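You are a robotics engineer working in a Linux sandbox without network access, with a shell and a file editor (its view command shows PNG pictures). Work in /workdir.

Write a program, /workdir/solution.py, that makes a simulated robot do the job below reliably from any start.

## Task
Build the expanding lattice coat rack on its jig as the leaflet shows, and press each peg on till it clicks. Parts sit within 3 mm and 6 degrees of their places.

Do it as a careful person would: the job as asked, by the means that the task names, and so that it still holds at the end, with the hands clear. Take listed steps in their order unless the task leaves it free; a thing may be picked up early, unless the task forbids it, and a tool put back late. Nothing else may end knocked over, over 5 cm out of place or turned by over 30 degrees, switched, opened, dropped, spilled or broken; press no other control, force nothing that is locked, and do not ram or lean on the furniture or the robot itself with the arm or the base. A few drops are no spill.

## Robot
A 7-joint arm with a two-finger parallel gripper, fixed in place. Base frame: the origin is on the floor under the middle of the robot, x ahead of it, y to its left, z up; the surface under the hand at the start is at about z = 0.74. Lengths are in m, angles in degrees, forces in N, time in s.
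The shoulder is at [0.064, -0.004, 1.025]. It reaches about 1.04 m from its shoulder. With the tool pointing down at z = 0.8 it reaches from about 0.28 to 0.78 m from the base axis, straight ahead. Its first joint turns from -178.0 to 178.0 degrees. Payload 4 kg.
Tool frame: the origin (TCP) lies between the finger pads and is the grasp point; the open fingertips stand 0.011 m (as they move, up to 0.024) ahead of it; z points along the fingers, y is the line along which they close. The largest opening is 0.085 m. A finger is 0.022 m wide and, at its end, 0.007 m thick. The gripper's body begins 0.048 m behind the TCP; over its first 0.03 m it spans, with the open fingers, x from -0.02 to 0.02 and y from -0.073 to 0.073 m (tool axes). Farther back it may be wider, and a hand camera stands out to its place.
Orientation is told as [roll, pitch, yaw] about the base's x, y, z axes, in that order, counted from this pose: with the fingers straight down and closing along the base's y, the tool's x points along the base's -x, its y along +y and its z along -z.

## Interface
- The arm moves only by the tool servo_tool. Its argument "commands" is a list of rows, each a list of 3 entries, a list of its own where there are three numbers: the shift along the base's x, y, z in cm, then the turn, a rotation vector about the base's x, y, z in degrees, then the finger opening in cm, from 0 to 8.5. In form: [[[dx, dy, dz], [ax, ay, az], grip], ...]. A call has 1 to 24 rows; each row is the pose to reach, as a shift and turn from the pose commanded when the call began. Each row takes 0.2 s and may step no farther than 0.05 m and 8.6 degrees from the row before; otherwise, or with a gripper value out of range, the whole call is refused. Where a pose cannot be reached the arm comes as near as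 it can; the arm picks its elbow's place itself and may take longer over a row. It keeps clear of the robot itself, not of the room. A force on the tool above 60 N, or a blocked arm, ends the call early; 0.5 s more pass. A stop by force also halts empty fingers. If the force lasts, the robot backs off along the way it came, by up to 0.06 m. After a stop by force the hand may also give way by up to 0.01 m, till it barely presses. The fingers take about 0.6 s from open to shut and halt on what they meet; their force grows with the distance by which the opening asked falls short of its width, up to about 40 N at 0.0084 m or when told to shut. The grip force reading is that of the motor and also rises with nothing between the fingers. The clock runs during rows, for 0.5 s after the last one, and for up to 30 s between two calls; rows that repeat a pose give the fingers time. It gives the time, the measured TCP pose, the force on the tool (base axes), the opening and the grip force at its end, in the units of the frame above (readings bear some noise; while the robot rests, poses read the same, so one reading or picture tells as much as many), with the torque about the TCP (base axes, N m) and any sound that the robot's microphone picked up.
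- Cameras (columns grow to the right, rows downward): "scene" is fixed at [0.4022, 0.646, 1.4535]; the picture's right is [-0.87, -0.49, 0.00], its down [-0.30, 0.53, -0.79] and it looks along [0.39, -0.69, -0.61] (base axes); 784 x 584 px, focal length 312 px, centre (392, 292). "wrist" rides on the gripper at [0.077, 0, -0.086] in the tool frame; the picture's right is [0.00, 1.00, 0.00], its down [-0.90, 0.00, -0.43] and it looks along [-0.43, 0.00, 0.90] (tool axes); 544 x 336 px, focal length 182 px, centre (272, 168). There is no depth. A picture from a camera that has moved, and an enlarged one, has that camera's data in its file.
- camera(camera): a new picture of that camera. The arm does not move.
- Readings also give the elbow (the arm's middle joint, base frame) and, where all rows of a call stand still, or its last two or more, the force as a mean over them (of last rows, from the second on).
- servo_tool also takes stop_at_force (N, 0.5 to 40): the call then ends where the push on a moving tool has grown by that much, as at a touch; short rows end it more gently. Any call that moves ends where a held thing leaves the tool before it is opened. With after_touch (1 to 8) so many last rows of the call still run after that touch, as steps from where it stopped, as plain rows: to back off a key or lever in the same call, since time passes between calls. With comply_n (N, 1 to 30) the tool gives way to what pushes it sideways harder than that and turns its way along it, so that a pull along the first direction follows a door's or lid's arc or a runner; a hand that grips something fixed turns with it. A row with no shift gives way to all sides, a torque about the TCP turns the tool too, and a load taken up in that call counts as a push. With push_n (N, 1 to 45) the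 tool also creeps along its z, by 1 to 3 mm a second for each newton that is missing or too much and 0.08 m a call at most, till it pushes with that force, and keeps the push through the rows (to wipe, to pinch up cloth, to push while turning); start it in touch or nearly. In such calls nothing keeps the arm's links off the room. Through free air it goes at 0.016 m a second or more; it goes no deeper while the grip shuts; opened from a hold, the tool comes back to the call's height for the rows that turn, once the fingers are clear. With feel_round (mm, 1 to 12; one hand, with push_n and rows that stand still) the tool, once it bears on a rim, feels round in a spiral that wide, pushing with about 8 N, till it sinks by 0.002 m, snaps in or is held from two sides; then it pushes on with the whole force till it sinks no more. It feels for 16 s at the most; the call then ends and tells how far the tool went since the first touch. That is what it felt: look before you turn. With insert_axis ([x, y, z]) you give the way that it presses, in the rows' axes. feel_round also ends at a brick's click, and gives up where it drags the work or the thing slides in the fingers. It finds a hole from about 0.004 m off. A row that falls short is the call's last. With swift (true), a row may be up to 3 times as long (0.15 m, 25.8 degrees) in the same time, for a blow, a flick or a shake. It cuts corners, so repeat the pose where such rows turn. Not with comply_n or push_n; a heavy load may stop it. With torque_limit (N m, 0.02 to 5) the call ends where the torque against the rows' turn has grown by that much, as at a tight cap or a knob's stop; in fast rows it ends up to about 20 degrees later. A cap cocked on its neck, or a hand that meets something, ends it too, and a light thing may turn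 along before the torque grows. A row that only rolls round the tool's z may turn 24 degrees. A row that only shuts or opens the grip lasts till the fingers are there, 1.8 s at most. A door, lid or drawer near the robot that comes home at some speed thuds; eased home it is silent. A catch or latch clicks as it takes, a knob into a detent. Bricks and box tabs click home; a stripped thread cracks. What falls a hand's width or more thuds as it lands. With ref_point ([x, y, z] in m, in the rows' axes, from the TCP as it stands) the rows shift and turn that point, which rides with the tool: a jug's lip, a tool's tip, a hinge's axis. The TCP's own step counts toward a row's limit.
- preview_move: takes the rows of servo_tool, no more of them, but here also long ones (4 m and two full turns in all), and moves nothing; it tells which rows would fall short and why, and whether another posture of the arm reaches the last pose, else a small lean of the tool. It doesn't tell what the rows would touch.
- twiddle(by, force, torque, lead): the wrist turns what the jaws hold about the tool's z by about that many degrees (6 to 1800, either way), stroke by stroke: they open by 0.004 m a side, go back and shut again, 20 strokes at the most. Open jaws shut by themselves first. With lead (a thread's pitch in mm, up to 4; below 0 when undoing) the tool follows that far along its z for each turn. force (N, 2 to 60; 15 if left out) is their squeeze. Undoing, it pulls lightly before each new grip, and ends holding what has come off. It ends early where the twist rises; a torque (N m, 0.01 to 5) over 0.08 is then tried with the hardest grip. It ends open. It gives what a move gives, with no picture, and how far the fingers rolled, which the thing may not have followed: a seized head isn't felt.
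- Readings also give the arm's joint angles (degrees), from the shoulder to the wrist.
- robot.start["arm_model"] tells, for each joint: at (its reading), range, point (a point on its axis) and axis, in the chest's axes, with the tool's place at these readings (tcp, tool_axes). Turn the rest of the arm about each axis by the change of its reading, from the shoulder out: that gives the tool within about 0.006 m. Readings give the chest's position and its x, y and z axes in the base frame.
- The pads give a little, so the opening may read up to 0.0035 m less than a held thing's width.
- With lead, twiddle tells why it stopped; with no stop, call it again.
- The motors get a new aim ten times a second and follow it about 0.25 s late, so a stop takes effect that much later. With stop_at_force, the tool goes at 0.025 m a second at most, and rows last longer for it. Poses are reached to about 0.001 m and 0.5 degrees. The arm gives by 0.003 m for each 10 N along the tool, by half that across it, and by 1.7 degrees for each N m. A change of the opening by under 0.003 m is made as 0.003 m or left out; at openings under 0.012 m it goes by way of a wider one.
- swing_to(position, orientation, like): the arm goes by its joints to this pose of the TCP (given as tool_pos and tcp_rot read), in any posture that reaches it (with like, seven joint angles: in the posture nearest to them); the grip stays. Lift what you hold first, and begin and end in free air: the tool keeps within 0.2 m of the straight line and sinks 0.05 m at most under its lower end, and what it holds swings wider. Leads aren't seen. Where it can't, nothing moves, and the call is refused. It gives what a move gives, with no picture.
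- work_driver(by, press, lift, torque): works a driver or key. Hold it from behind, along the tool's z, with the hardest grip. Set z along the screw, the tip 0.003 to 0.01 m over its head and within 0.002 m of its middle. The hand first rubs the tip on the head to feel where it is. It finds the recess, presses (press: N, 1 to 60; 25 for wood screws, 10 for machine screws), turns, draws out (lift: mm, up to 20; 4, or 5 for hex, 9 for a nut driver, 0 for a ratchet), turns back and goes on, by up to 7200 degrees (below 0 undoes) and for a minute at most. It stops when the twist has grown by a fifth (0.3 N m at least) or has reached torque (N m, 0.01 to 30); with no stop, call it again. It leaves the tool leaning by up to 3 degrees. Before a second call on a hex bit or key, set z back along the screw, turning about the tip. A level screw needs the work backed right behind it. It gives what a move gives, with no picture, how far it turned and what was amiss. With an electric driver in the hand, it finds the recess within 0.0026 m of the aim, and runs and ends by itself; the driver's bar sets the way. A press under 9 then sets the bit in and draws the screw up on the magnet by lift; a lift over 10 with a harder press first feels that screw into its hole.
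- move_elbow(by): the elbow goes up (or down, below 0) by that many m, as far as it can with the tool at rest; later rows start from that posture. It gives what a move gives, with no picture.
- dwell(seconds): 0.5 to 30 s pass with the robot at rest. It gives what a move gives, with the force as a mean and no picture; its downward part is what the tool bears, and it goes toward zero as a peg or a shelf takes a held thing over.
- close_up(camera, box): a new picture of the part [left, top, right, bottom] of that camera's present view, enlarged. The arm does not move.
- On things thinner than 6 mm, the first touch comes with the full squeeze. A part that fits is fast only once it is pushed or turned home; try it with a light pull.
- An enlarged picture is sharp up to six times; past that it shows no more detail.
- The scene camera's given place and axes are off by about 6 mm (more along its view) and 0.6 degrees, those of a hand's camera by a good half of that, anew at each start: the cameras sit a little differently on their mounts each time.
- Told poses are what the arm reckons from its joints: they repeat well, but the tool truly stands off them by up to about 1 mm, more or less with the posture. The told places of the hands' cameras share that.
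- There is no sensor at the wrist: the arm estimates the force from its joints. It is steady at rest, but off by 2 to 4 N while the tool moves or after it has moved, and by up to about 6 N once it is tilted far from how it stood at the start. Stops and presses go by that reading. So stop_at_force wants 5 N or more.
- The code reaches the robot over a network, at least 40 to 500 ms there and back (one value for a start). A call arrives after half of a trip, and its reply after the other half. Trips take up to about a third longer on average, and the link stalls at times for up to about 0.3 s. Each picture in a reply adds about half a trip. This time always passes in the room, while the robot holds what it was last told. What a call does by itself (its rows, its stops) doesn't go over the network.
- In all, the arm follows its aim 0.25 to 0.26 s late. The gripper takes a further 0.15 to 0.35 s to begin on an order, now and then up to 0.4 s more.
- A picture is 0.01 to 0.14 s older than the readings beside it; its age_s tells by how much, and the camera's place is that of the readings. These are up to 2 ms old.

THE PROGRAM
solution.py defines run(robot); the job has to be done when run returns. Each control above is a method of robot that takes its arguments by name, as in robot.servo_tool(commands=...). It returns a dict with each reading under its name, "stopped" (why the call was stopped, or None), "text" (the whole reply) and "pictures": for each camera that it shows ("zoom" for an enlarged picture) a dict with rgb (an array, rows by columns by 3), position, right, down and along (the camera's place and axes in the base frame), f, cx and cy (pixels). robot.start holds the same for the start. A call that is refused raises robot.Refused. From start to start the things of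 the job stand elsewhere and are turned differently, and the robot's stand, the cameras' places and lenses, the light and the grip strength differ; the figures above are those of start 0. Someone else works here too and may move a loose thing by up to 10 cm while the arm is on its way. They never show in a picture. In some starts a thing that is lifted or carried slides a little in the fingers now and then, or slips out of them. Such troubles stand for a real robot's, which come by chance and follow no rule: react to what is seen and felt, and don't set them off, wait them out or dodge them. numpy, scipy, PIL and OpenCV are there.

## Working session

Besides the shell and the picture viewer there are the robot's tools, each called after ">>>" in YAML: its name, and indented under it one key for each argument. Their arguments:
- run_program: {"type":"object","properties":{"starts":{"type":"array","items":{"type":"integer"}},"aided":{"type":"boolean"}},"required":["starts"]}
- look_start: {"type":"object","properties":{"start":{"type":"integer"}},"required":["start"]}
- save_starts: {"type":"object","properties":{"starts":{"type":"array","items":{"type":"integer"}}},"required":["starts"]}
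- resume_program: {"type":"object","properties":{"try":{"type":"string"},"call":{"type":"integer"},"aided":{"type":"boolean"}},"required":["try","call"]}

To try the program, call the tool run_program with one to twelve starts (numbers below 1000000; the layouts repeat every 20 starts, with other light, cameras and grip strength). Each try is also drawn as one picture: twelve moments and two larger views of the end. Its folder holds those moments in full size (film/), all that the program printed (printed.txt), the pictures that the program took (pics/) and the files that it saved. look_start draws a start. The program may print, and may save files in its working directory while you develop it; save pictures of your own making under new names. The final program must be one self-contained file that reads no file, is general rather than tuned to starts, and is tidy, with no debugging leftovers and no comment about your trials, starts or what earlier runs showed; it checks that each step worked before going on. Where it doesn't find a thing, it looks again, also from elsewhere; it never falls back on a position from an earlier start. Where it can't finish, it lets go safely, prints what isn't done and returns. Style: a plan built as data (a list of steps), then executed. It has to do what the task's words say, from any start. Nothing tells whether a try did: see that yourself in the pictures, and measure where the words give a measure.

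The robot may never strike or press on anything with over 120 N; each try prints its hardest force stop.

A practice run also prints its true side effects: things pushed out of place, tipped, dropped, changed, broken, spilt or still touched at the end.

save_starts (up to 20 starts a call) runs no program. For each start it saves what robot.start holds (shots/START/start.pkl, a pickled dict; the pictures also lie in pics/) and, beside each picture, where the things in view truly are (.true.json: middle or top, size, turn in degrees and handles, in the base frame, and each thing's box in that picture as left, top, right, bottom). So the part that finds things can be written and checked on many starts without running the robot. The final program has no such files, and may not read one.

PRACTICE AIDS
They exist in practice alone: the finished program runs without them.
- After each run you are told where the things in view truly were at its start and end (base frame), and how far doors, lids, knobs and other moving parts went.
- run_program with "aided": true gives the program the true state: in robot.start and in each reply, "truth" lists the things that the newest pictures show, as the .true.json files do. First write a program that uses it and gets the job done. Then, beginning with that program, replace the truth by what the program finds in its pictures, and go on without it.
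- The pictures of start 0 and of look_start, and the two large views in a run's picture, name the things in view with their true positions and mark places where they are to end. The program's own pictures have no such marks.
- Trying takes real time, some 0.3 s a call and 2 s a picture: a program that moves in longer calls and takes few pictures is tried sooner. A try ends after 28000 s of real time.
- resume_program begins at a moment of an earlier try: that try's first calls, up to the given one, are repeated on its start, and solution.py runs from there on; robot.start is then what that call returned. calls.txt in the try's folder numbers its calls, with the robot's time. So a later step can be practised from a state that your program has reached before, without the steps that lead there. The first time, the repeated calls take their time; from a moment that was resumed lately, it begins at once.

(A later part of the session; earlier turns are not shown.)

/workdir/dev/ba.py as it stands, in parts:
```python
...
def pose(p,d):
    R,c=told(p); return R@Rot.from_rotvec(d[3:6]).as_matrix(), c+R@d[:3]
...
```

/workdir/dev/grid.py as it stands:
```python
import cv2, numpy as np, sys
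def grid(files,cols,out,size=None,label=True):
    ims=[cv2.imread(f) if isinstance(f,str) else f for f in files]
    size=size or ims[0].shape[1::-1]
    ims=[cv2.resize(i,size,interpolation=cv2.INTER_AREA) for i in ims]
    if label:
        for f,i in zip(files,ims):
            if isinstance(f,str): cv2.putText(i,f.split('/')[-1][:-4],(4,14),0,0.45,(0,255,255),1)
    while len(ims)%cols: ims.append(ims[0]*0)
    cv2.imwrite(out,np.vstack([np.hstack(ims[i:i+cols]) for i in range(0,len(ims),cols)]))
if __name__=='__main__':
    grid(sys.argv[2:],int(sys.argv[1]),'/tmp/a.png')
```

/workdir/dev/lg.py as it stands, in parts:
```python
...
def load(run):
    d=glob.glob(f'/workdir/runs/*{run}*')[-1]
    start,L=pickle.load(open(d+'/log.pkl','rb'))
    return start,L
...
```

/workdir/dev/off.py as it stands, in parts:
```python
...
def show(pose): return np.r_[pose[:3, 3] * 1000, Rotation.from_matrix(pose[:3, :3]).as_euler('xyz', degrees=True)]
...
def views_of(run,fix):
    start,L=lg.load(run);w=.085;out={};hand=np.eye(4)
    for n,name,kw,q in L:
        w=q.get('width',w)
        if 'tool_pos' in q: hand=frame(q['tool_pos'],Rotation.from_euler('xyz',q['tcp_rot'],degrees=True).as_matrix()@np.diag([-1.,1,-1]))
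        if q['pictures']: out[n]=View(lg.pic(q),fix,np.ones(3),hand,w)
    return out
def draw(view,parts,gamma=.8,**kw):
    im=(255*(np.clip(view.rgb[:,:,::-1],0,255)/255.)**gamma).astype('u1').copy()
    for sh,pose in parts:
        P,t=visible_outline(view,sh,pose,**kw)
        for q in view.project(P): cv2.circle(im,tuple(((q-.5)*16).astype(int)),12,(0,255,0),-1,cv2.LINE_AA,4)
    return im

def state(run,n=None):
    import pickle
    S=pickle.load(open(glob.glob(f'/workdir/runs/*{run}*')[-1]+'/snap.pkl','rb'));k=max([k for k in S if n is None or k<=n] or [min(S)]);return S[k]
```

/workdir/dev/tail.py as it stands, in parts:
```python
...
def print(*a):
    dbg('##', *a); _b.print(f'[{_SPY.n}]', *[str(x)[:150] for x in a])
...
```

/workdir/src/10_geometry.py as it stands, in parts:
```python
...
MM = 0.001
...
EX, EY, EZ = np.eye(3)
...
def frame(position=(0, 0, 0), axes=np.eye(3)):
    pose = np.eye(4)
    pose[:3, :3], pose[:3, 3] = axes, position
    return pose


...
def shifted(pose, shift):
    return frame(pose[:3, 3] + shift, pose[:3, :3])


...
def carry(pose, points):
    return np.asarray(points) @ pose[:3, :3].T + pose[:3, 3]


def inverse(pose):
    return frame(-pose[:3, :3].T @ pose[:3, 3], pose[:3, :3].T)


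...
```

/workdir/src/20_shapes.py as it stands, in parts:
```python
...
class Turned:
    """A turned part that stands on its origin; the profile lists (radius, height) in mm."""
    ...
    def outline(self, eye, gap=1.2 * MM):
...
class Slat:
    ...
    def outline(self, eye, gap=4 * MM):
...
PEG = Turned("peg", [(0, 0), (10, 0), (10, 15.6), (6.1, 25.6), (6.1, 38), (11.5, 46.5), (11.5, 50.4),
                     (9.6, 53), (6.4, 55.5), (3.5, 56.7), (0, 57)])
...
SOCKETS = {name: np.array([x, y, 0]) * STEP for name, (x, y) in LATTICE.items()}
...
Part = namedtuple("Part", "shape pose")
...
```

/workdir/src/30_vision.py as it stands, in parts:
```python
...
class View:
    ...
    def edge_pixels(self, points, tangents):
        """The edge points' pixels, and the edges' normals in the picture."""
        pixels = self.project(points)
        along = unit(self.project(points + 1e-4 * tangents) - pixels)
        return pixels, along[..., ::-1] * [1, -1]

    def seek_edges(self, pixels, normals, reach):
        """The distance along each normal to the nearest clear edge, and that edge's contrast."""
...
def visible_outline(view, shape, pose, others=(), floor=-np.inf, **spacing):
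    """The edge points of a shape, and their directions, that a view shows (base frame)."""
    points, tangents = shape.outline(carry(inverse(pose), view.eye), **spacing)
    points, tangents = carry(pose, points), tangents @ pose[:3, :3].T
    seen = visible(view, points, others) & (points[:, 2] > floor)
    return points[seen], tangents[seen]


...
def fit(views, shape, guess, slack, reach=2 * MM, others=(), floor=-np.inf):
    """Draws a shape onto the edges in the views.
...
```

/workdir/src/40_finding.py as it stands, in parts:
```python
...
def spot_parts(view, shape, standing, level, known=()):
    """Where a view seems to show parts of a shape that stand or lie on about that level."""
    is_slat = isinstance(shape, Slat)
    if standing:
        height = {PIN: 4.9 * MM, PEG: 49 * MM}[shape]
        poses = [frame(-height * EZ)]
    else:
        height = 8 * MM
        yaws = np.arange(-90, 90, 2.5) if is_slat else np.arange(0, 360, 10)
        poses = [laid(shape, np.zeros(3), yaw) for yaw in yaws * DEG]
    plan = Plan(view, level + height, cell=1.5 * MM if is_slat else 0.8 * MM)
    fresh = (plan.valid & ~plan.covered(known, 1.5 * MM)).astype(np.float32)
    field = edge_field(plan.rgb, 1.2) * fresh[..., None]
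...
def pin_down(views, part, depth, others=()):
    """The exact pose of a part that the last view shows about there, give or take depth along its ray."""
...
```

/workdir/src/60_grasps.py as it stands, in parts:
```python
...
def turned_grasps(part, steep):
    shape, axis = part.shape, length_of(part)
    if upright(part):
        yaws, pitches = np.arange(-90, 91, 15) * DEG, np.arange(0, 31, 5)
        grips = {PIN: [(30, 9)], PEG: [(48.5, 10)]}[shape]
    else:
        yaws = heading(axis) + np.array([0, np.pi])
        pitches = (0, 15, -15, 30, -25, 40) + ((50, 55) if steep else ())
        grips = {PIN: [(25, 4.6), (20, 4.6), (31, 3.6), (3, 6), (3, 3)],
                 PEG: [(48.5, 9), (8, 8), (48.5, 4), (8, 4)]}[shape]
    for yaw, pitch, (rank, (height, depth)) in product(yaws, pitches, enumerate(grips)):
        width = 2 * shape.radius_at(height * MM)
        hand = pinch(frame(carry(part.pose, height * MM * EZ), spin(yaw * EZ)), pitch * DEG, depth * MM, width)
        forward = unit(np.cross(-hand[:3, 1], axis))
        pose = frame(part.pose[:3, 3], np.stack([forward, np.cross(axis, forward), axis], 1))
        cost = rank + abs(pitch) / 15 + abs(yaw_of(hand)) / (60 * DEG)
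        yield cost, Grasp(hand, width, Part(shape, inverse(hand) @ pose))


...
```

```bash
cd /workdir; cut -c1-200 runs/013_start3/dbg.txt
```

```text
[306 0s] fit the peg at right 
[310 494s]   located peg [665.  304.3 749.    0.6   0.1   0. ] 0.88 0.94 1.0
[310 494s]   grasp [665.1 303.8 810.6 180.    0.    0. ] held [  -0.1   -0.5   61.6 -179.4   -0.1    0. ] 33.0
[312 496s]   still [-0.5 -0.6 -0.1 -0.3  0.  -0. ] 0.83
[315 501s]   gripped 22.9 [ 0.4 -0.6 -1.1 -0.1 -0.1 -0.1]
[319 508s]   in hand [-0.1 -0.6  0.5 -1.9 -1.1  0. ] 0.93 22.9
[319 508s]   mate [ 0.3 -0.7] 0.81
[321 513s]   down [ 1.4 -0.1  4.6 -0.4  0.   0.2] [-2.2  0.3  7.8]
[323 517s]   twisted [-0.1  0.7  2.1  0.1  0.   0. ] [-1.2  0.3  3.6]
[326 520s]   in place fit the peg at right [ 0.2  0.   2.  -0.2 -0.6  0. ] 0.84 2.24 0.96
[326 520s] press the peg at right 
[328 524s]   press 0.0 [0.4 0.2 6.1] [-0.7  0.3  3.6] 0
[329 525s]   press 4.0 [-0.4  0.6  5.9] [-0.8  0.   8.9] 0
[330 526s]   press 8.0 [-0.8  0.7  5.1] [-0.7  0.1 12.4] 0
[331 527s]   press 12.0 [-1.   0.8  4.2] [-0.8  0.1 15.5] 0
[332 528s] !! heard: snap
[332 528s]   press 16.0 [-2.2  1.   0.1] [ 0.7 -0.3 15.4] 1
[333 530s] fit the peg at far right 
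[337 535s]   located peg [618.9 304.3 749.2   0.6   0.1   0. ] 0.9 0.9 1.0
[337 535s]   grasp [619.  303.7 810.8 180.    0.    0. ] held [  -0.1   -0.5   61.6 -179.4   -0.1    0. ] 33.0
[339 538s]   still [-0.6 -0.5 -0.1 -0.3  0.1 -0. ] 0.81
[342 542s]   gripped 22.9 [-0.2  0.4 -0.6  0.1  0.2 -0.2]
[347 550s]   in hand [ 0.2 -0.8 -0.6 -1.2 -1.2  0. ] 0.88 22.9
[347 550s]   mate [0.4 0.5] 0.89
[349 555s]   down [ 0.7 -0.   2.3  0.1 -0.1  0.1] [-1.8 -0.7  6.1]
[352 559s]   in place fit the peg at far right [ 0.7  0.2  2.5  0.2 -1.1 -0. ] 0.79 2.88 0.99
[352 559s] press the peg at far right 
[354 562s]   press 0.0 [ 0.5 -0.1  6.3] [-0.4 -0.2  4.1] 0
[355 564s]   press 4.0 [-0.5  0.2  6.1] [ 0.5 -0.4  8.3] 0
[356 565s]   press 8.0 [-0.5 -0.2  4.9] [ 0.1  0.1 12.2] 0
[357 566s]   press 12.0 [-0.7  0.5  3.6] [ 0.  -0.1 14.6] 0
[358 567s] !! heard: snap
[358 567s]   press 16.0 [-1.7  0.2  0.2] [ 1.1  0.1 14.6] 1
[359 569s] fit the peg at near right 
[363 574s]   located peg [711.1 304.3 749.1   0.6   0.1  -0. ] 0.91 0.9 1.0
[363 574s]   grasp [709.9 303.8 811.6 180.   -5.    0. ] held [  -4.3   -0.5   62.4 -179.4   -5.1    0. ] 33.0
[365 576s]   still [-0.2 -0.4 -0.1 -0.3  0.  -0. ] 0.87
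[368 580s]   gripped 22.9 [ 0.6  0.1 -0.3  0.  -0.1 -0. ]
[373 588s]   in hand [-0.5 -0.4 -0.3 -1.3 -0.8  0. ] 0.85 22.9
[373 588s]   mate [2.  0.4] 0.81
[375 592s]   down [ 4.8 -0.5  8.4 -0.3 -0.6  0.1] [-0.4  0.6 13.6]
[377 596s]   twisted [ 1.3 -0.5  2.6 -0.2 -0.3  0. ] [-0.5  1.3  6.1]
[380 600s]   in place fit the peg at near right [-0.5  0.   2.3  0.3  4.3  0. ] 0.87 4.92 0.9
[380 600s]   in place fit the peg at near right [-0.5 -0.   7.2  0.3  4.3  0. ] 0.83 8.86 0.9
[380 600s] ## Trying to fit the peg at near right: the peg isn't on its seat.
[380 600s] fit the peg at near right upset
[382 602s]   in place fit the peg at near right [-1.6 -0.3  0.2  1.1  3.8  0. ] 0.83 2.87 0.94
[383 602s]   in place press the peg at far right [-0.7 -2.4 -0.4 -2.4 -0.6  0. ] 0.77 2.73 1.0
[384 602s]   in place press the peg at right [-0.8 -0.4 -0.3  0.9 -0.9 -0. ] 0.83 2.24 0.97
[385 602s]   in place fit the short slat at near left - left [-0.5  0.2 -0.1  0.   0.2 -0.5] 0.98 0.96 0.99
[385 602s] press the peg at near right 
[387 608s]   press 0.0 [ 0.5 -0.2  7.2] [-1.3  1.   8.3] 0
[388 609s]   press 4.0 [ 0.3 -0.5  5.7] [-0.8  1.5 11.1] 0
[389 610s]   press 8.0 [-0.1 -0.1  4.2] [-0.4  0.5 15. ] 0
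[390 612s] !! heard: snap
[390 612s]   press 12.0 [-2.  -0.1  0.5] [-0.8  0.7 15.4] 1
[391 613s] fit the peg at middle 
[395 618s]   located peg [641.9 348.2 749.1   0.6   0.1   0. ] 0.89 0.89 1.0
[395 618s]   grasp [641.9 347.7 810.7 180.    0.    0. ] held [  -0.1   -0.5   61.6 -179.4   -0.1    0. ] 33.0
[397 620s]   still [-0.5 -0.6 -0.1 -0.3  0.1 -0. ] 0.79
[400 625s]   gripped 22.9 [ 0.2  0.3 -0.6  0.3 -0.1 -0.1]
[404 632s]   in hand [ 0.6 -0.3 -0.2 -1.1 -1.1  0. ] 0.89 22.9
[404 632s]   mate [ 0.2 -0.1] 0.65
[406 636s]   down [ 0.7  0.2  4.4  0.1 -0.3  0. ] [-0.8  0.4  8.7]
[408 640s]   twisted [ 0.2  0.5  2.2  0.1 -0.2 -0.1] [-1.1 -0.4  3.2]
[411 643s]   in place fit the peg at middle [-0.2 -0.   1.5 -0.4 -0.3  0. ] 0.84 1.77 0.94
[411 643s] press the peg at middle 
[413 647s]   press 0.0 [0.4 0.2 6.3] [-0.3 -0.3  3.7] 0
[414 648s]   press 4.0 [-0.7  0.3  5.7] [ 0.2 -0.6  9.3] 0
[415 649s]   press 8.0 [-0.8  0.4  5. ] [-0.1 -0.5 13.1] 0
[416 650s]   press 12.0 [-1.3  0.4  4.1] [ 0.3 -0.9 16.9] 0
[417 651s] !! heard: snap
[417 651s]   press 16.0 [-2.   0.3 -0. ] [ 0.7 -0.4 17.8] 1
[418 653s] fit the peg at far left 
[422 658s]   located peg [688.  348.4 749.1   0.7   0.1   0. ] 0.9 0.88 1.0
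[422 658s]   grasp [686.9 347.8 811.6 180.   -5.    0. ] held [  -4.3   -0.6   62.4 -179.3   -5.1    0. ] 33.0
[424 660s]   still [-0.4 -0.5 -0.1 -0.3  0.  -0. ] 0.81
[427 665s]   gripped 22.9 [ 0.  -0.5  0.1  0.  -0.3 -0.4]
[431 671s]   in hand [ 0.2 -0.5 -0.2 -1.9 -1.1  0. ] 0.81 22.9
[431 671s]   mate [-0.1 -0.3] 1.0
[433 675s]   down [ 0.8 -0.1  2.3  0.3 -0.4  0. ] [-1.5  0.2  6.2]
[436 679s]   in place fit the peg at far left [-0.4 -0.2  1.5 -0.4 -0.9  0. ] 0.84 2.2 0.98
[436 679s] press the peg at far left 
[438 682s]   press 0.0 [0.3 0.2 6.6] [-1.2  0.4  4. ] 0
[439 684s]   press 4.0 [-0.5 -0.   5.9] [-0.5  0.7  8. ] 0
[440 685s]   press 8.0 [-1.  -0.6  5.1] [-0.2  0.6 10.6] 0
[441 686s]   press 12.0 [-1.6 -0.   4.1] [-0.1  0.4 14.3] 0
[442 687s] !! heard: snap
[442 687s]   press 16.0 [-2.1 -0.2  0.3] [ 0.6  0.3 13.7] 1
[443 689s] fit the peg at near left 
[447 694s]   located peg [596.  348.4 749.4   0.7   0.1   0. ] 0.89 0.86 1.0
[447 694s]   grasp [596.1 347.8 811.  180.    0.    0. ] held [  -0.    -0.6   61.6 -179.3   -0.1    0. ] 33.0
[449 696s]   still [-0.1 -0.7 -0.2 -0.4  0.1 -0. ] 0.71
[452 701s]   gripped 22.9 [ 0.   0.6  0.  -0.   0.1  0.4]
[456 706s]   in hand [ 0.5 -0.7 -0.9 -1.  -1.1  0. ] 0.85 22.9
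[456 706s]   mate [-0.1  0.4] 0.95
[458 711s]   down [ 0.7 -0.2  3.8  0.4  0.1 -0.4] [-1.9  1.5  7.7]
[461 715s]   in place fit the peg at near left [0.  0.4 6.6 0.4 0.9 0. ] 0.88 6.91 0.95
[461 715s]   in place fit the peg at near left [-1.7  0.4  0.1 -0.6  1.1 -0. ] 0.38 1.83 0.97
[461 715s] ## Trying to fit the peg at near left: the peg isn't on its seat.
[461 715s] fit the peg at near left upset
[463 717s]   in place fit the peg at near left [ 1.6 -0.4  2.5 -2.4 -3.   0.1] 0.64 4.21 0.94
[464 717s]   in place press the peg at far left [-0.   1.7 -0.6  1.5 -0.9 -0. ] 0.83 2.02 0.96
[465 717s]   in place press the peg at middle [-0.8  0.2 -0.8 -0.6 -0.8  0. ] 0.84 2.06 0.97
[466 717s]   in place press the peg at near right [-0.4  0.3 -0.4  0.3 -0.5 -0. ] 0.83 1.11 0.92
[467 717s]   in place press the peg at far right [-0.2 -1.2 -0.6 -1.5 -0.7  0. ] 0.84 1.59 1.0
[468 717s]   in place press the peg at right [-0.4  0.  -0.4  0.8 -0.9 -0. ] 0.87 1.7 0.97
[468 717s] press the peg at near left 
[470 724s]   press 0.0 [0.7 0.3 8.8] [-1.4  1.4  8.1] 0
[471 725s]   press 4.0 [-0.4  0.7  5.8] [-1.1  1.2  9.1] 0
[472 726s]   press 8.0 [-0.6  0.6  5.1] [-1.8  1.1 13.8] 0
[473 728s]   press 12.0 [-1.5  0.6  4.2] [-2.2  0.7 18.2] 0
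[474 729s] !! heard: snap
[474 729s]   press 16.0 [-2.3  0.9 -0. ] [-1.1  0.7 19.4] 1
[475 730s] fit the peg at left 
[479 735s]   located peg [734.1 348.2 748.9   0.6   0.    0. ] 0.91 0.88 1.0
[479 735s]   grasp [730.1 347.8 812.6 180.  -15.    0. ] held [ -12.6   -0.5   62.6 -179.4  -15.     0. ] 33.0
[481 737s]   still [-0.1 -0.4 -0.1 -0.3 -0.1  0. ] 0.88
[484 742s]   gripped 22.9 [ 0.1 -0.4 -0.2  0.1  0.  -0.5]
[488 747s]   in hand [-24.6   0.5   4.5  -0.7  29.6  -0.4] 0.9 22.9
[488 747s] ## Trying to fit the peg at left: the peg sits too askew in the fingers.
[488 747s] fit the peg at left upset
[492 756s]   in hand [ 23.7  -1.6   7.7  -1.3 -30.3   0.1] 0.9 22.9
[492 756s]   put down [ 449.7  -21.2  805.  -178.6  -14.3  -89.8] [450.1 -24.3 740.6   0.    0.  -90. ]
[498 767s]   in place fit the peg at left [ 1.2 -1.4 -3.  -3.7 -0.8  0. ] 0.14 4.6 0.15
[498 767s]   in place fit the peg at left [ 3.2  0.5 -0.6 -2.4 -6.2  0.1] 0.14 4.84 0.11
[499 767s]   in place press the peg at near left [-0.7  0.5 -0.4 -0.8 -1.1  0. ] 0.83 2.29 0.94
[500 767s]   in place press the peg at far left [-0.2  1.7 -0.7  1.5 -0.9 -0. ] 0.91 2.06 0.97
[501 767s]   in place press the peg at middle [-0.5  0.1 -0.5 -0.6 -1.2  0. ] 0.85 2.0 0.98
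[502 767s]   in place press the peg at near right [-0.9  0.2 -0.7  0.4 -0.5 -0. ] 0.85 1.63 0.94
[503 767s]   in place press the peg at far right [-0.3 -1.7 -0.5 -2.  -0.8  0. ] 0.88 2.03 0.99
[504 767s]   in place press the peg at right [-0.6 -0.1 -0.4  0.9 -0.9 -0. ] 0.83 1.89 0.98
[504 767s] fit the peg at left 
[508 776s]   located peg [450.  -23.3 741.8   0.6   0.    0. ] 0.9 0.97 1.0
[508 776s]   grasp [450.  -23.9 803.4 180.    0.    0. ] held [  -0.    -0.5   61.6 -179.4   -0.     0. ] 33.0
[510 778s]   still [-0.3 -0.3  0.  -0.5 -0.1  0. ] 0.63
[513 783s]   gripped 22.9 [ 0.6 -0.5 -0.6  0.   0.  -0.1]
[518 791s]   in hand [ 0.  -0.2  0.3 -1.5 -0.9  0. ] 0.95 22.9
[518 791s]   mate [0.6 0.1] 0.78
[520 795s]   down [ 0.7 -0.   2.7  0.  -0.2  0.1] [-1.4 -0.6  8.3]
[523 799s]   in place fit the peg at left [ 0.5  0.   2.2 -0.3 -1.2  0. ] 0.84 2.63 0.91
[523 799s] press the peg at left 
[525 802s]   press 0.0 [ 0.1 -0.4  6.5] [-0.3  0.7  4.4] 0
[526 804s]   press 4.0 [0.3 0.5 5.8] [-0.8 -0.1  8.8] 0
[527 805s]   press 8.0 [-0.8  0.   5.1] [ 0.3  0.  12. ] 0
[528 806s]   press 12.0 [-0.9  0.   4.1] [ 0.4  0.2 16.7] 0
[529 807s] !! heard: snap
[529 807s]   press 16.0 [-1.9 -0.1 -0. ] [ 1.5  0.4 16.2] 1
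[532 811s]   in place press the peg at left [-0.   0.7  0.  -1.2 -1.3  0. ] 0.79 2.32 0.89
[533 811s]   in place press the peg at near left [-0.6  0.8 -0.4 -0.9 -1.2  0. ] 0.85 2.59 0.94
[534 811s]   in place press the peg at far left [-0.2  0.5 -0.6  0.  -1.1 -0. ] 0.87 1.59 0.99
[535 811s]   in place press the peg at middle [-1.4  0.4 -0.8 -0.6 -0.3  0. ] 0.93 2.13 0.98
[536 811s]   in place press the peg at near right [-0.7 -0.1 -0.5 -0.3 -0.7  0. ] 0.78 1.54 0.92
[537 811s]   in place press the peg at far right [-0.4 -1.3 -0.7 -1.8 -0.7  0. ] 0.91 1.84 1.0
[538 811s]   in place press the peg at right [-0.7  0.1 -0.8  0.9 -0.9 -0. ] 0.86 2.12 0.96
[539 816s] ## The rack is built and every peg has clicked.
```

View /workdir/runs/013_start3/film.png

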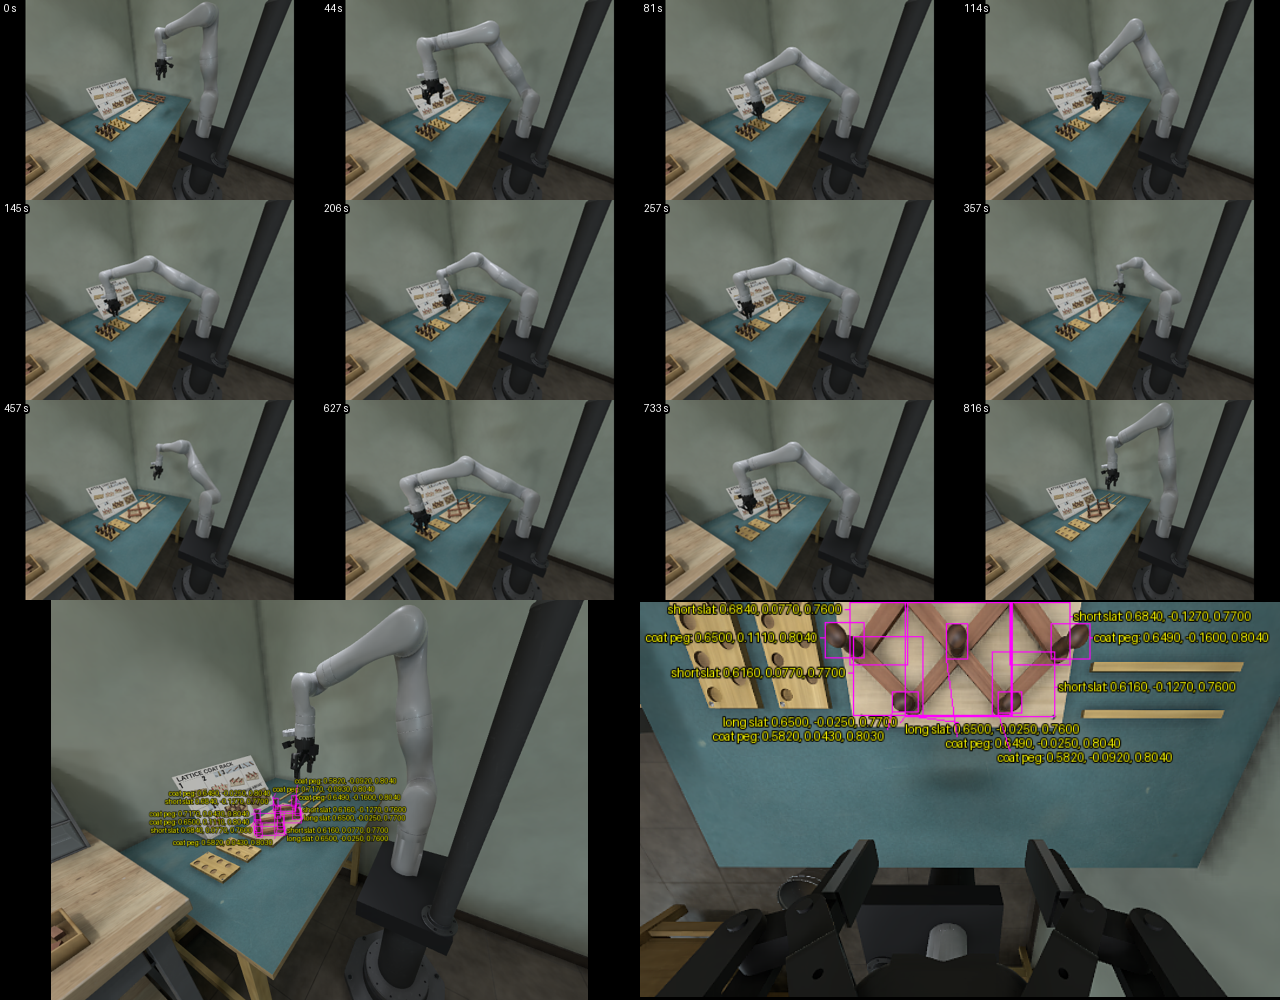

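```bash
cd /workdir
python3 dev/lg.py pics 013_start3 347 373 380 431 456 461 488 492 518
```

```text
(no output)
```

View /tmp/a.png

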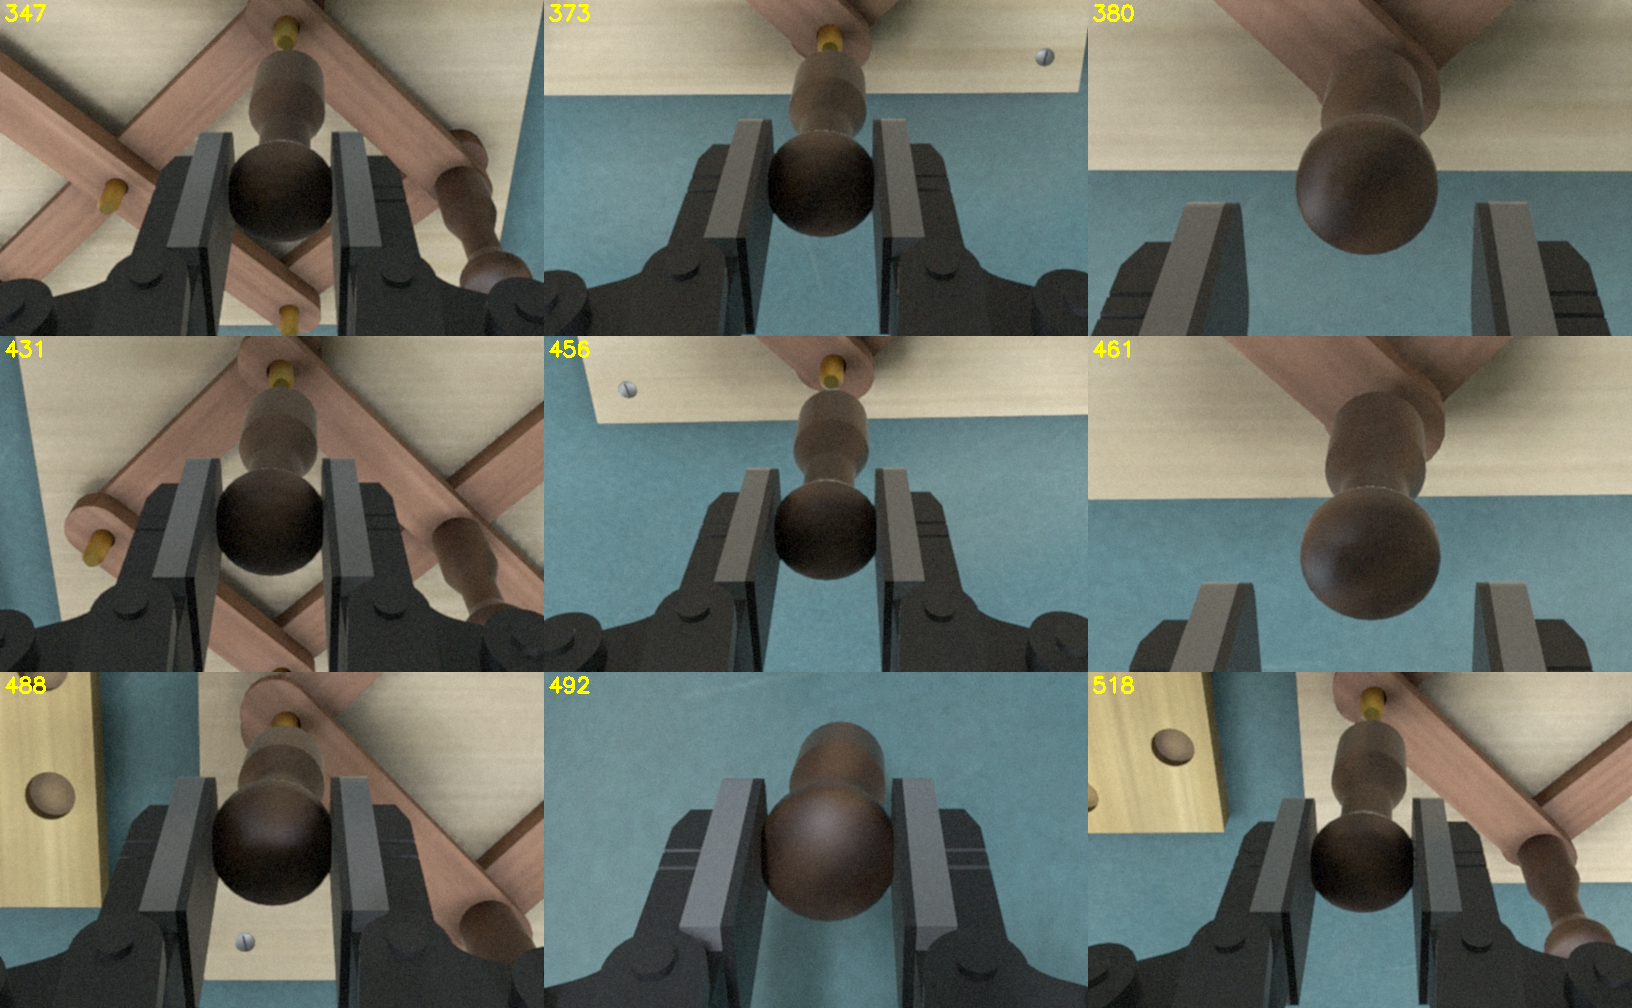

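```bash
cd /workdir; cat > /tmp/t3.py <<'E'
exec(open('/workdir/dev/off.py').read())
S=state('013_start3',400);fix=S['fix'];jig=S['jig']
V=views_of('013_start3',fix)
z=jig[2,3]
items=[(n,frame([.450,-.0235,z-.015]),(1,1,.02,.05,.05,.01),-1) for n in (506,508,510)]
for n,s in zip(range(532,539),("left","near left","far left","middle","near right","far right","right")):
    items.append((n,jig@frame(SOCKETS[s]+.02*EZ),(1,1,.02,.3,.3,.01),z+.021))
for ns,xy in (((335,337,339),(.6189,.304)),((420,422,424),(.688,.348)),((445,447,449),(.596,.348))):
    for n in ns: items.append((n,frame([*xy,z-.008]),(1,1,.02,.05,.05,.01),z+.004))
def mk(x): return Turned('peg',[(0,0),(x[0],0),(x[0],x[1]),(x[2],x[3]),(x[2],x[4]),(x[5],x[6]),(x[5],x[7]),(x[8],x[9]),(x[10],x[11]),(3.5,x[12]),(0,57)])
x=np.array([10,15.6,6.1,25.6,38,11.5,46.5,50.4,9.6,53,6.4,55.5,56.7]);x0=x.copy()
poses=[i[1] for i in items]
for it in range(4):
    P=mk(x);meas=[]
    for k,(n,p,sl,fl) in enumerate(items):
        v=V[n];f=fit([v],P,poses[k],sl,floor=fl);poses[k]=f.pose
        pts,T=visible_outline(v,P,f.pose,floor=fl);px,nr=v.edge_pixels(pts,T);o,c=v.seek_edges(px,nr,3)
        m=c>.1;meas.append((px+nr*o[:,None])[m])
        if it==3: print(n,show(inverse(p)@f.pose),round(f.support,2))
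    def res(y):
        P=mk(y[:13]);out=[(y[:13]-x0)/1.5]
        for k,(n,p,sl,fl) in enumerate(items):
            v=V[n];pose=shifted(poses[k],np.r_[y[13+2*k:15+2*k],0]*MM)
            pts,T=P.outline(carry(inverse(pose),v.eye),.6*MM);px,nr=v.edge_pixels(carry(pose,pts),T@pose[:3,:3].T)
            j=cKDTree(px).query(meas[k])[1];out.append(abs(((meas[k]-px[j])*nr[j]).sum(1)))
        return np.concatenate(out)
    r=least_squares(res,np.r_[x,np.zeros(2*len(items))]+1e-3,loss='soft_l1',f_scale=.4,diff_step=None,max_nfev=8)
    x=r.x[:13];print(x,np.median(r.fun))
ims=[draw(V[items[k][0]],[(mk(x),poses[k])],gamma=.6) for k in (0,2,3,9)]
grid(ims,2,'/tmp/a.png',size=(816,504))
E
time python3 /tmp/t3.py
```

```text
[ 9.83 18.37  5.97 25.6  39.13 11.33 48.49 52.53  9.6  53.    6.4  55.5  56.7 ] 0.22304818353321781
[ 9.83 18.45  5.93 24.16 39.03 11.33 48.56 52.61  9.6  53.    6.4  55.5  56.7 ] 0.24540801240246074
[ 9.83 18.46  5.93 23.42 39.14 11.33 48.6  52.63  9.6  53.    6.4  55.5  56.7 ] 0.24196847797161564
506 [0.03 0.   0.   0.05 0.01 0.  ] 0.87
508 [ 0.02 -0.31 -0.    0.    0.    0.  ] 0.94
510 [ 0.08 -0.28  0.01 -0.1   0.08 -0.  ] 0.8
532 [ 0.01  0.34  0.   -0.18 -0.66  0.  ] 0.82
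533 [-0.12  0.66 -0.   -0.11 -0.13  0.  ] 0.77
534 [-0.37  0.86  0.01  1.35 -0.87 -0.  ] 0.93
535 [-0.6   0.31 -0.   -0.55 -0.32  0.  ] 0.97
536 [-0.14  0.79 -0.   -0.04  0.36 -0.  ] 0.78
537 [-0.46 -0.22  0.   -1.31 -0.76  0.  ] 0.94
538 [-0.39  0.85 -0.01 -0.08 -0.4   0.  ] 0.82
335 [ 0.07 -0.41  0.    0.01  0.05  0.  ] 0.78
337 [ 0.16 -0.45 -0.    0.   -0.    0.  ] 1.0
339 [-0.07 -0.41  0.01  0.04  0.03  0.  ] 0.81
420 [ 0.09 -0.41 -0.   -0.    0.05  0.  ] 0.74
422 [ 0.2  -0.45 -0.    0.   -0.    0.  ] 1.0
424 [ 0.11 -0.35  0.01  0.07  0.05  0.  ] 0.83
445 [ 0.09 -0.19 -0.   -0.02  0.01 -0.  ] 0.82
447 [ 0.08 -0.48 -0.    0.   -0.    0.  ] 1.0
449 [ 0.35 -0.52  0.    0.02  0.03  0.  ] 0.82
[ 9.9  18.05  5.96 20.59 39.07 11.33 48.45 52.5   9.6  53.    6.4  55.5  56.7 ] 0.2290902436234396
real	0m23.127s
user	0m24.533s
sys	0m0.234s
```

View /tmp/a.png

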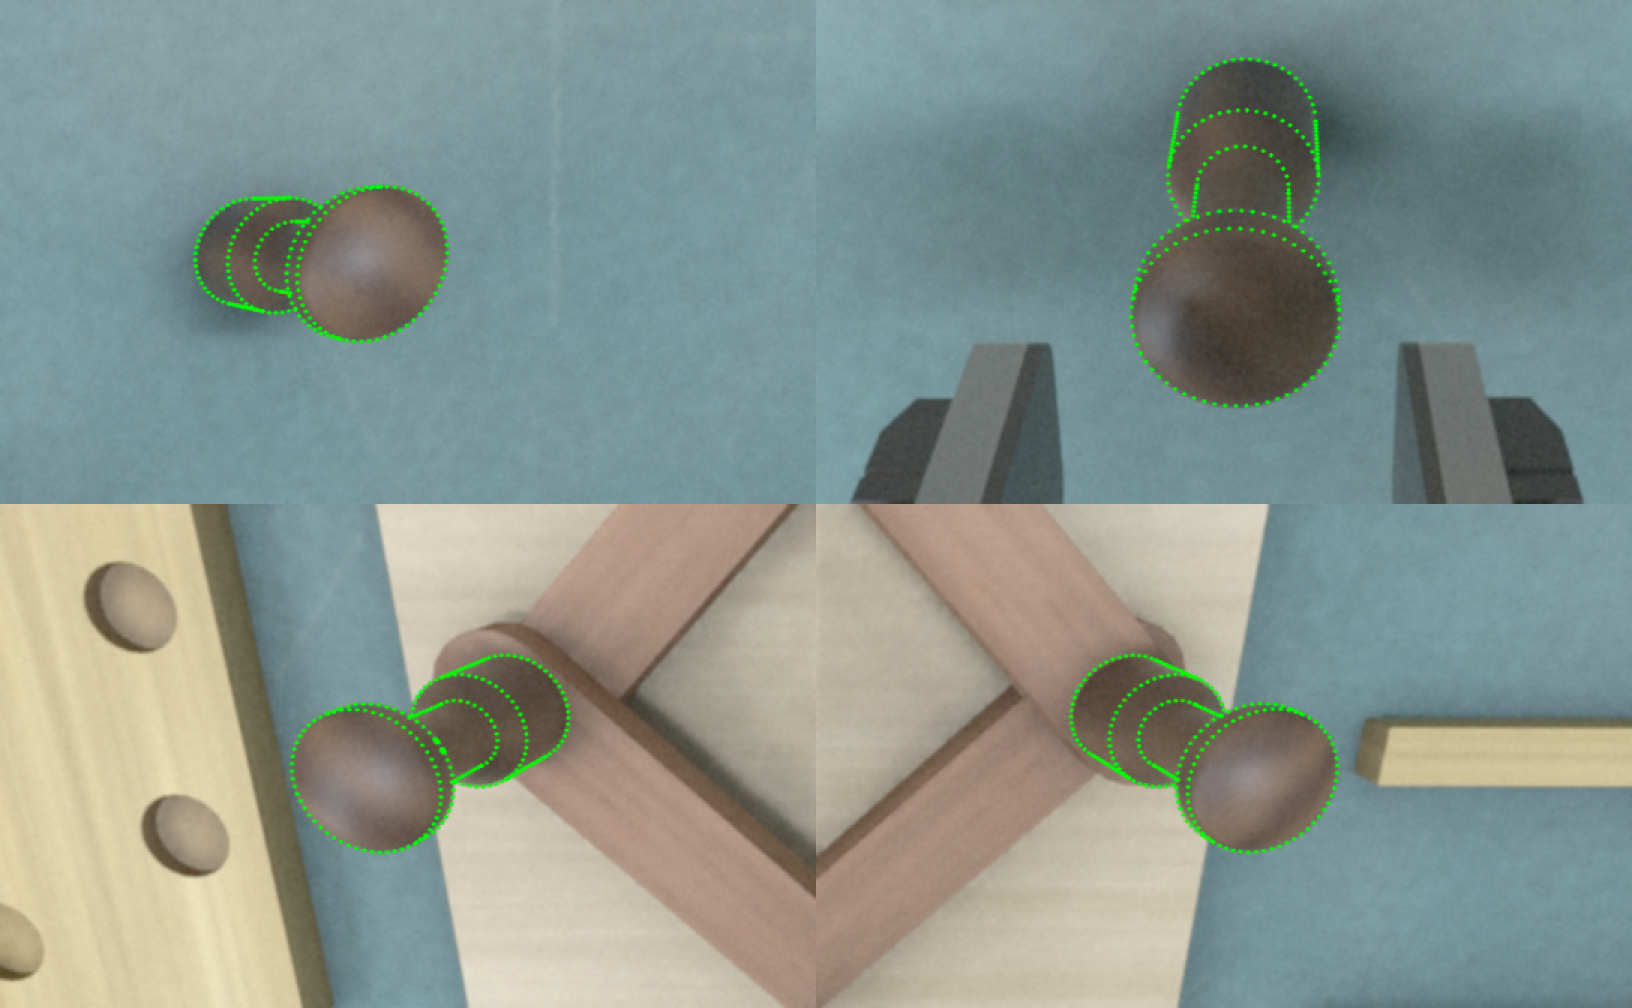

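```bash
cd /workdir; python3 - <<'E'
import re
def sub(path, old, new, count=1):
    s=open(path).read(); assert old in s, (path, old); open(path,'w').write(s.replace(old,new,count))
s=open('src/20_shapes.py').read()
s=re.sub(r'PEG = Turned.*\n.*\n','''PEG = Turned("peg", [(0, 0), (9.85, 0), (9.85, 18.3), (5.95, 26.5), (5.95, 39.1), (11.35, 48.5), (11.35, 52.4),
                     (8.8, 54.8), (5, 56.4), (0, 57)])
''',s);open('src/20_shapes.py','w').write(s)
sub('src/60_grasps.py','PEG: [(48.5, 10)]','PEG: [(50.5, 10)]')
sub('src/60_grasps.py','[(48.5, 9), (8, 8), (48.5, 4), (8, 4)]','[(50.5, 9), (9, 8), (50.5, 4), (9, 4)]')
sub('src/40_finding.py','PEG: 49 * MM','PEG: 51 * MM')
E
cat > /tmp/t4.py <<'E'
exec(open('/workdir/dev/off.py').read())
S=state('013_start3',400);fix=S['fix'];jig=S['jig']
V=views_of('013_start3',fix)
start,L=lg.load('013_start3')
hands={n:frame(q['tool_pos'],Rotation.from_euler('xyz',q['tcp_rot'],degrees=True).as_matrix()@np.diag([-1.,1,-1])) for n,_,_,q in L if 'tool_pos' in q}
for a,g,n,xy in ((308,315,319,(665,304)),(335,342,347,(619,304)),(361,368,373,(711,304)),(393,400,404,(642,348)),(420,427,431,(688,348)),(445,452,456,(596,348)),(477,484,488,(734,348)),(477,484,492,(734,348)),(506,513,518,(450,-23.5))):
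    f=pin_down([V[a],V[a+2]],Part(PEG,frame([xy[0]*MM,xy[1]*MM,.7475 if a<500 else .7405])),4*MM)
    v=V[n];pose=v.hand@inverse(hands[g])@f.pose
    h=fit([v],PEG,pose,(4,1,4,.5,5,.01))
    print(n,show(f.pose),round(f.support,2),show(inverse(pose)@h.pose),round(h.support,2))
E
python3 /tmp/t4.py
```

```text
319 [665.14 304.76 747.38   1.25  -0.06  -0.  ] 0.92 [-0.16 -1.12  1.4  -2.51  0.15 -0.  ] 0.94
347 [618.57 304.79 747.61   1.34   0.51   0.01] 0.91 [ 0.42 -1.35  0.03 -1.76 -0.46  0.01] 0.94
373 [711.   304.65 747.6    1.16   0.18   0.  ] 0.92 [-0.13 -0.8   0.23 -1.73 -0.35  0.01] 0.95
404 [641.93 348.62 747.65   1.17   0.06  -0.  ] 0.91 [ 0.36 -0.7   0.45 -1.67  0.03 -0.  ] 0.96
431 [687.96 348.74 747.59   1.28   0.23   0.  ] 0.92 [ 0.02 -1.07 -0.01 -2.6  -0.36  0.01] 0.93
456 [595.98 348.72 747.96   1.3    0.15   0.  ] 0.9 [ 0.53 -1.11 -0.06 -1.54 -0.01 -0.  ] 0.9
488 [734.14 348.6  747.44   1.11   0.05   0.  ] 0.94 [-0.03 -0.7   0.32 -1.99  0.38 -0.01] 0.86
492 [734.14 348.6  747.44   1.11   0.05   0.  ] 0.94 [-0.04 -1.48  0.65 -2.3  -0.03  0.  ] 0.91
518 [450.01 -23.64 740.22   0.15   0.01  -0.  ] 0.96 [ 0.12  0.09  1.25 -1.01  0.18 -0.  ] 0.94
```

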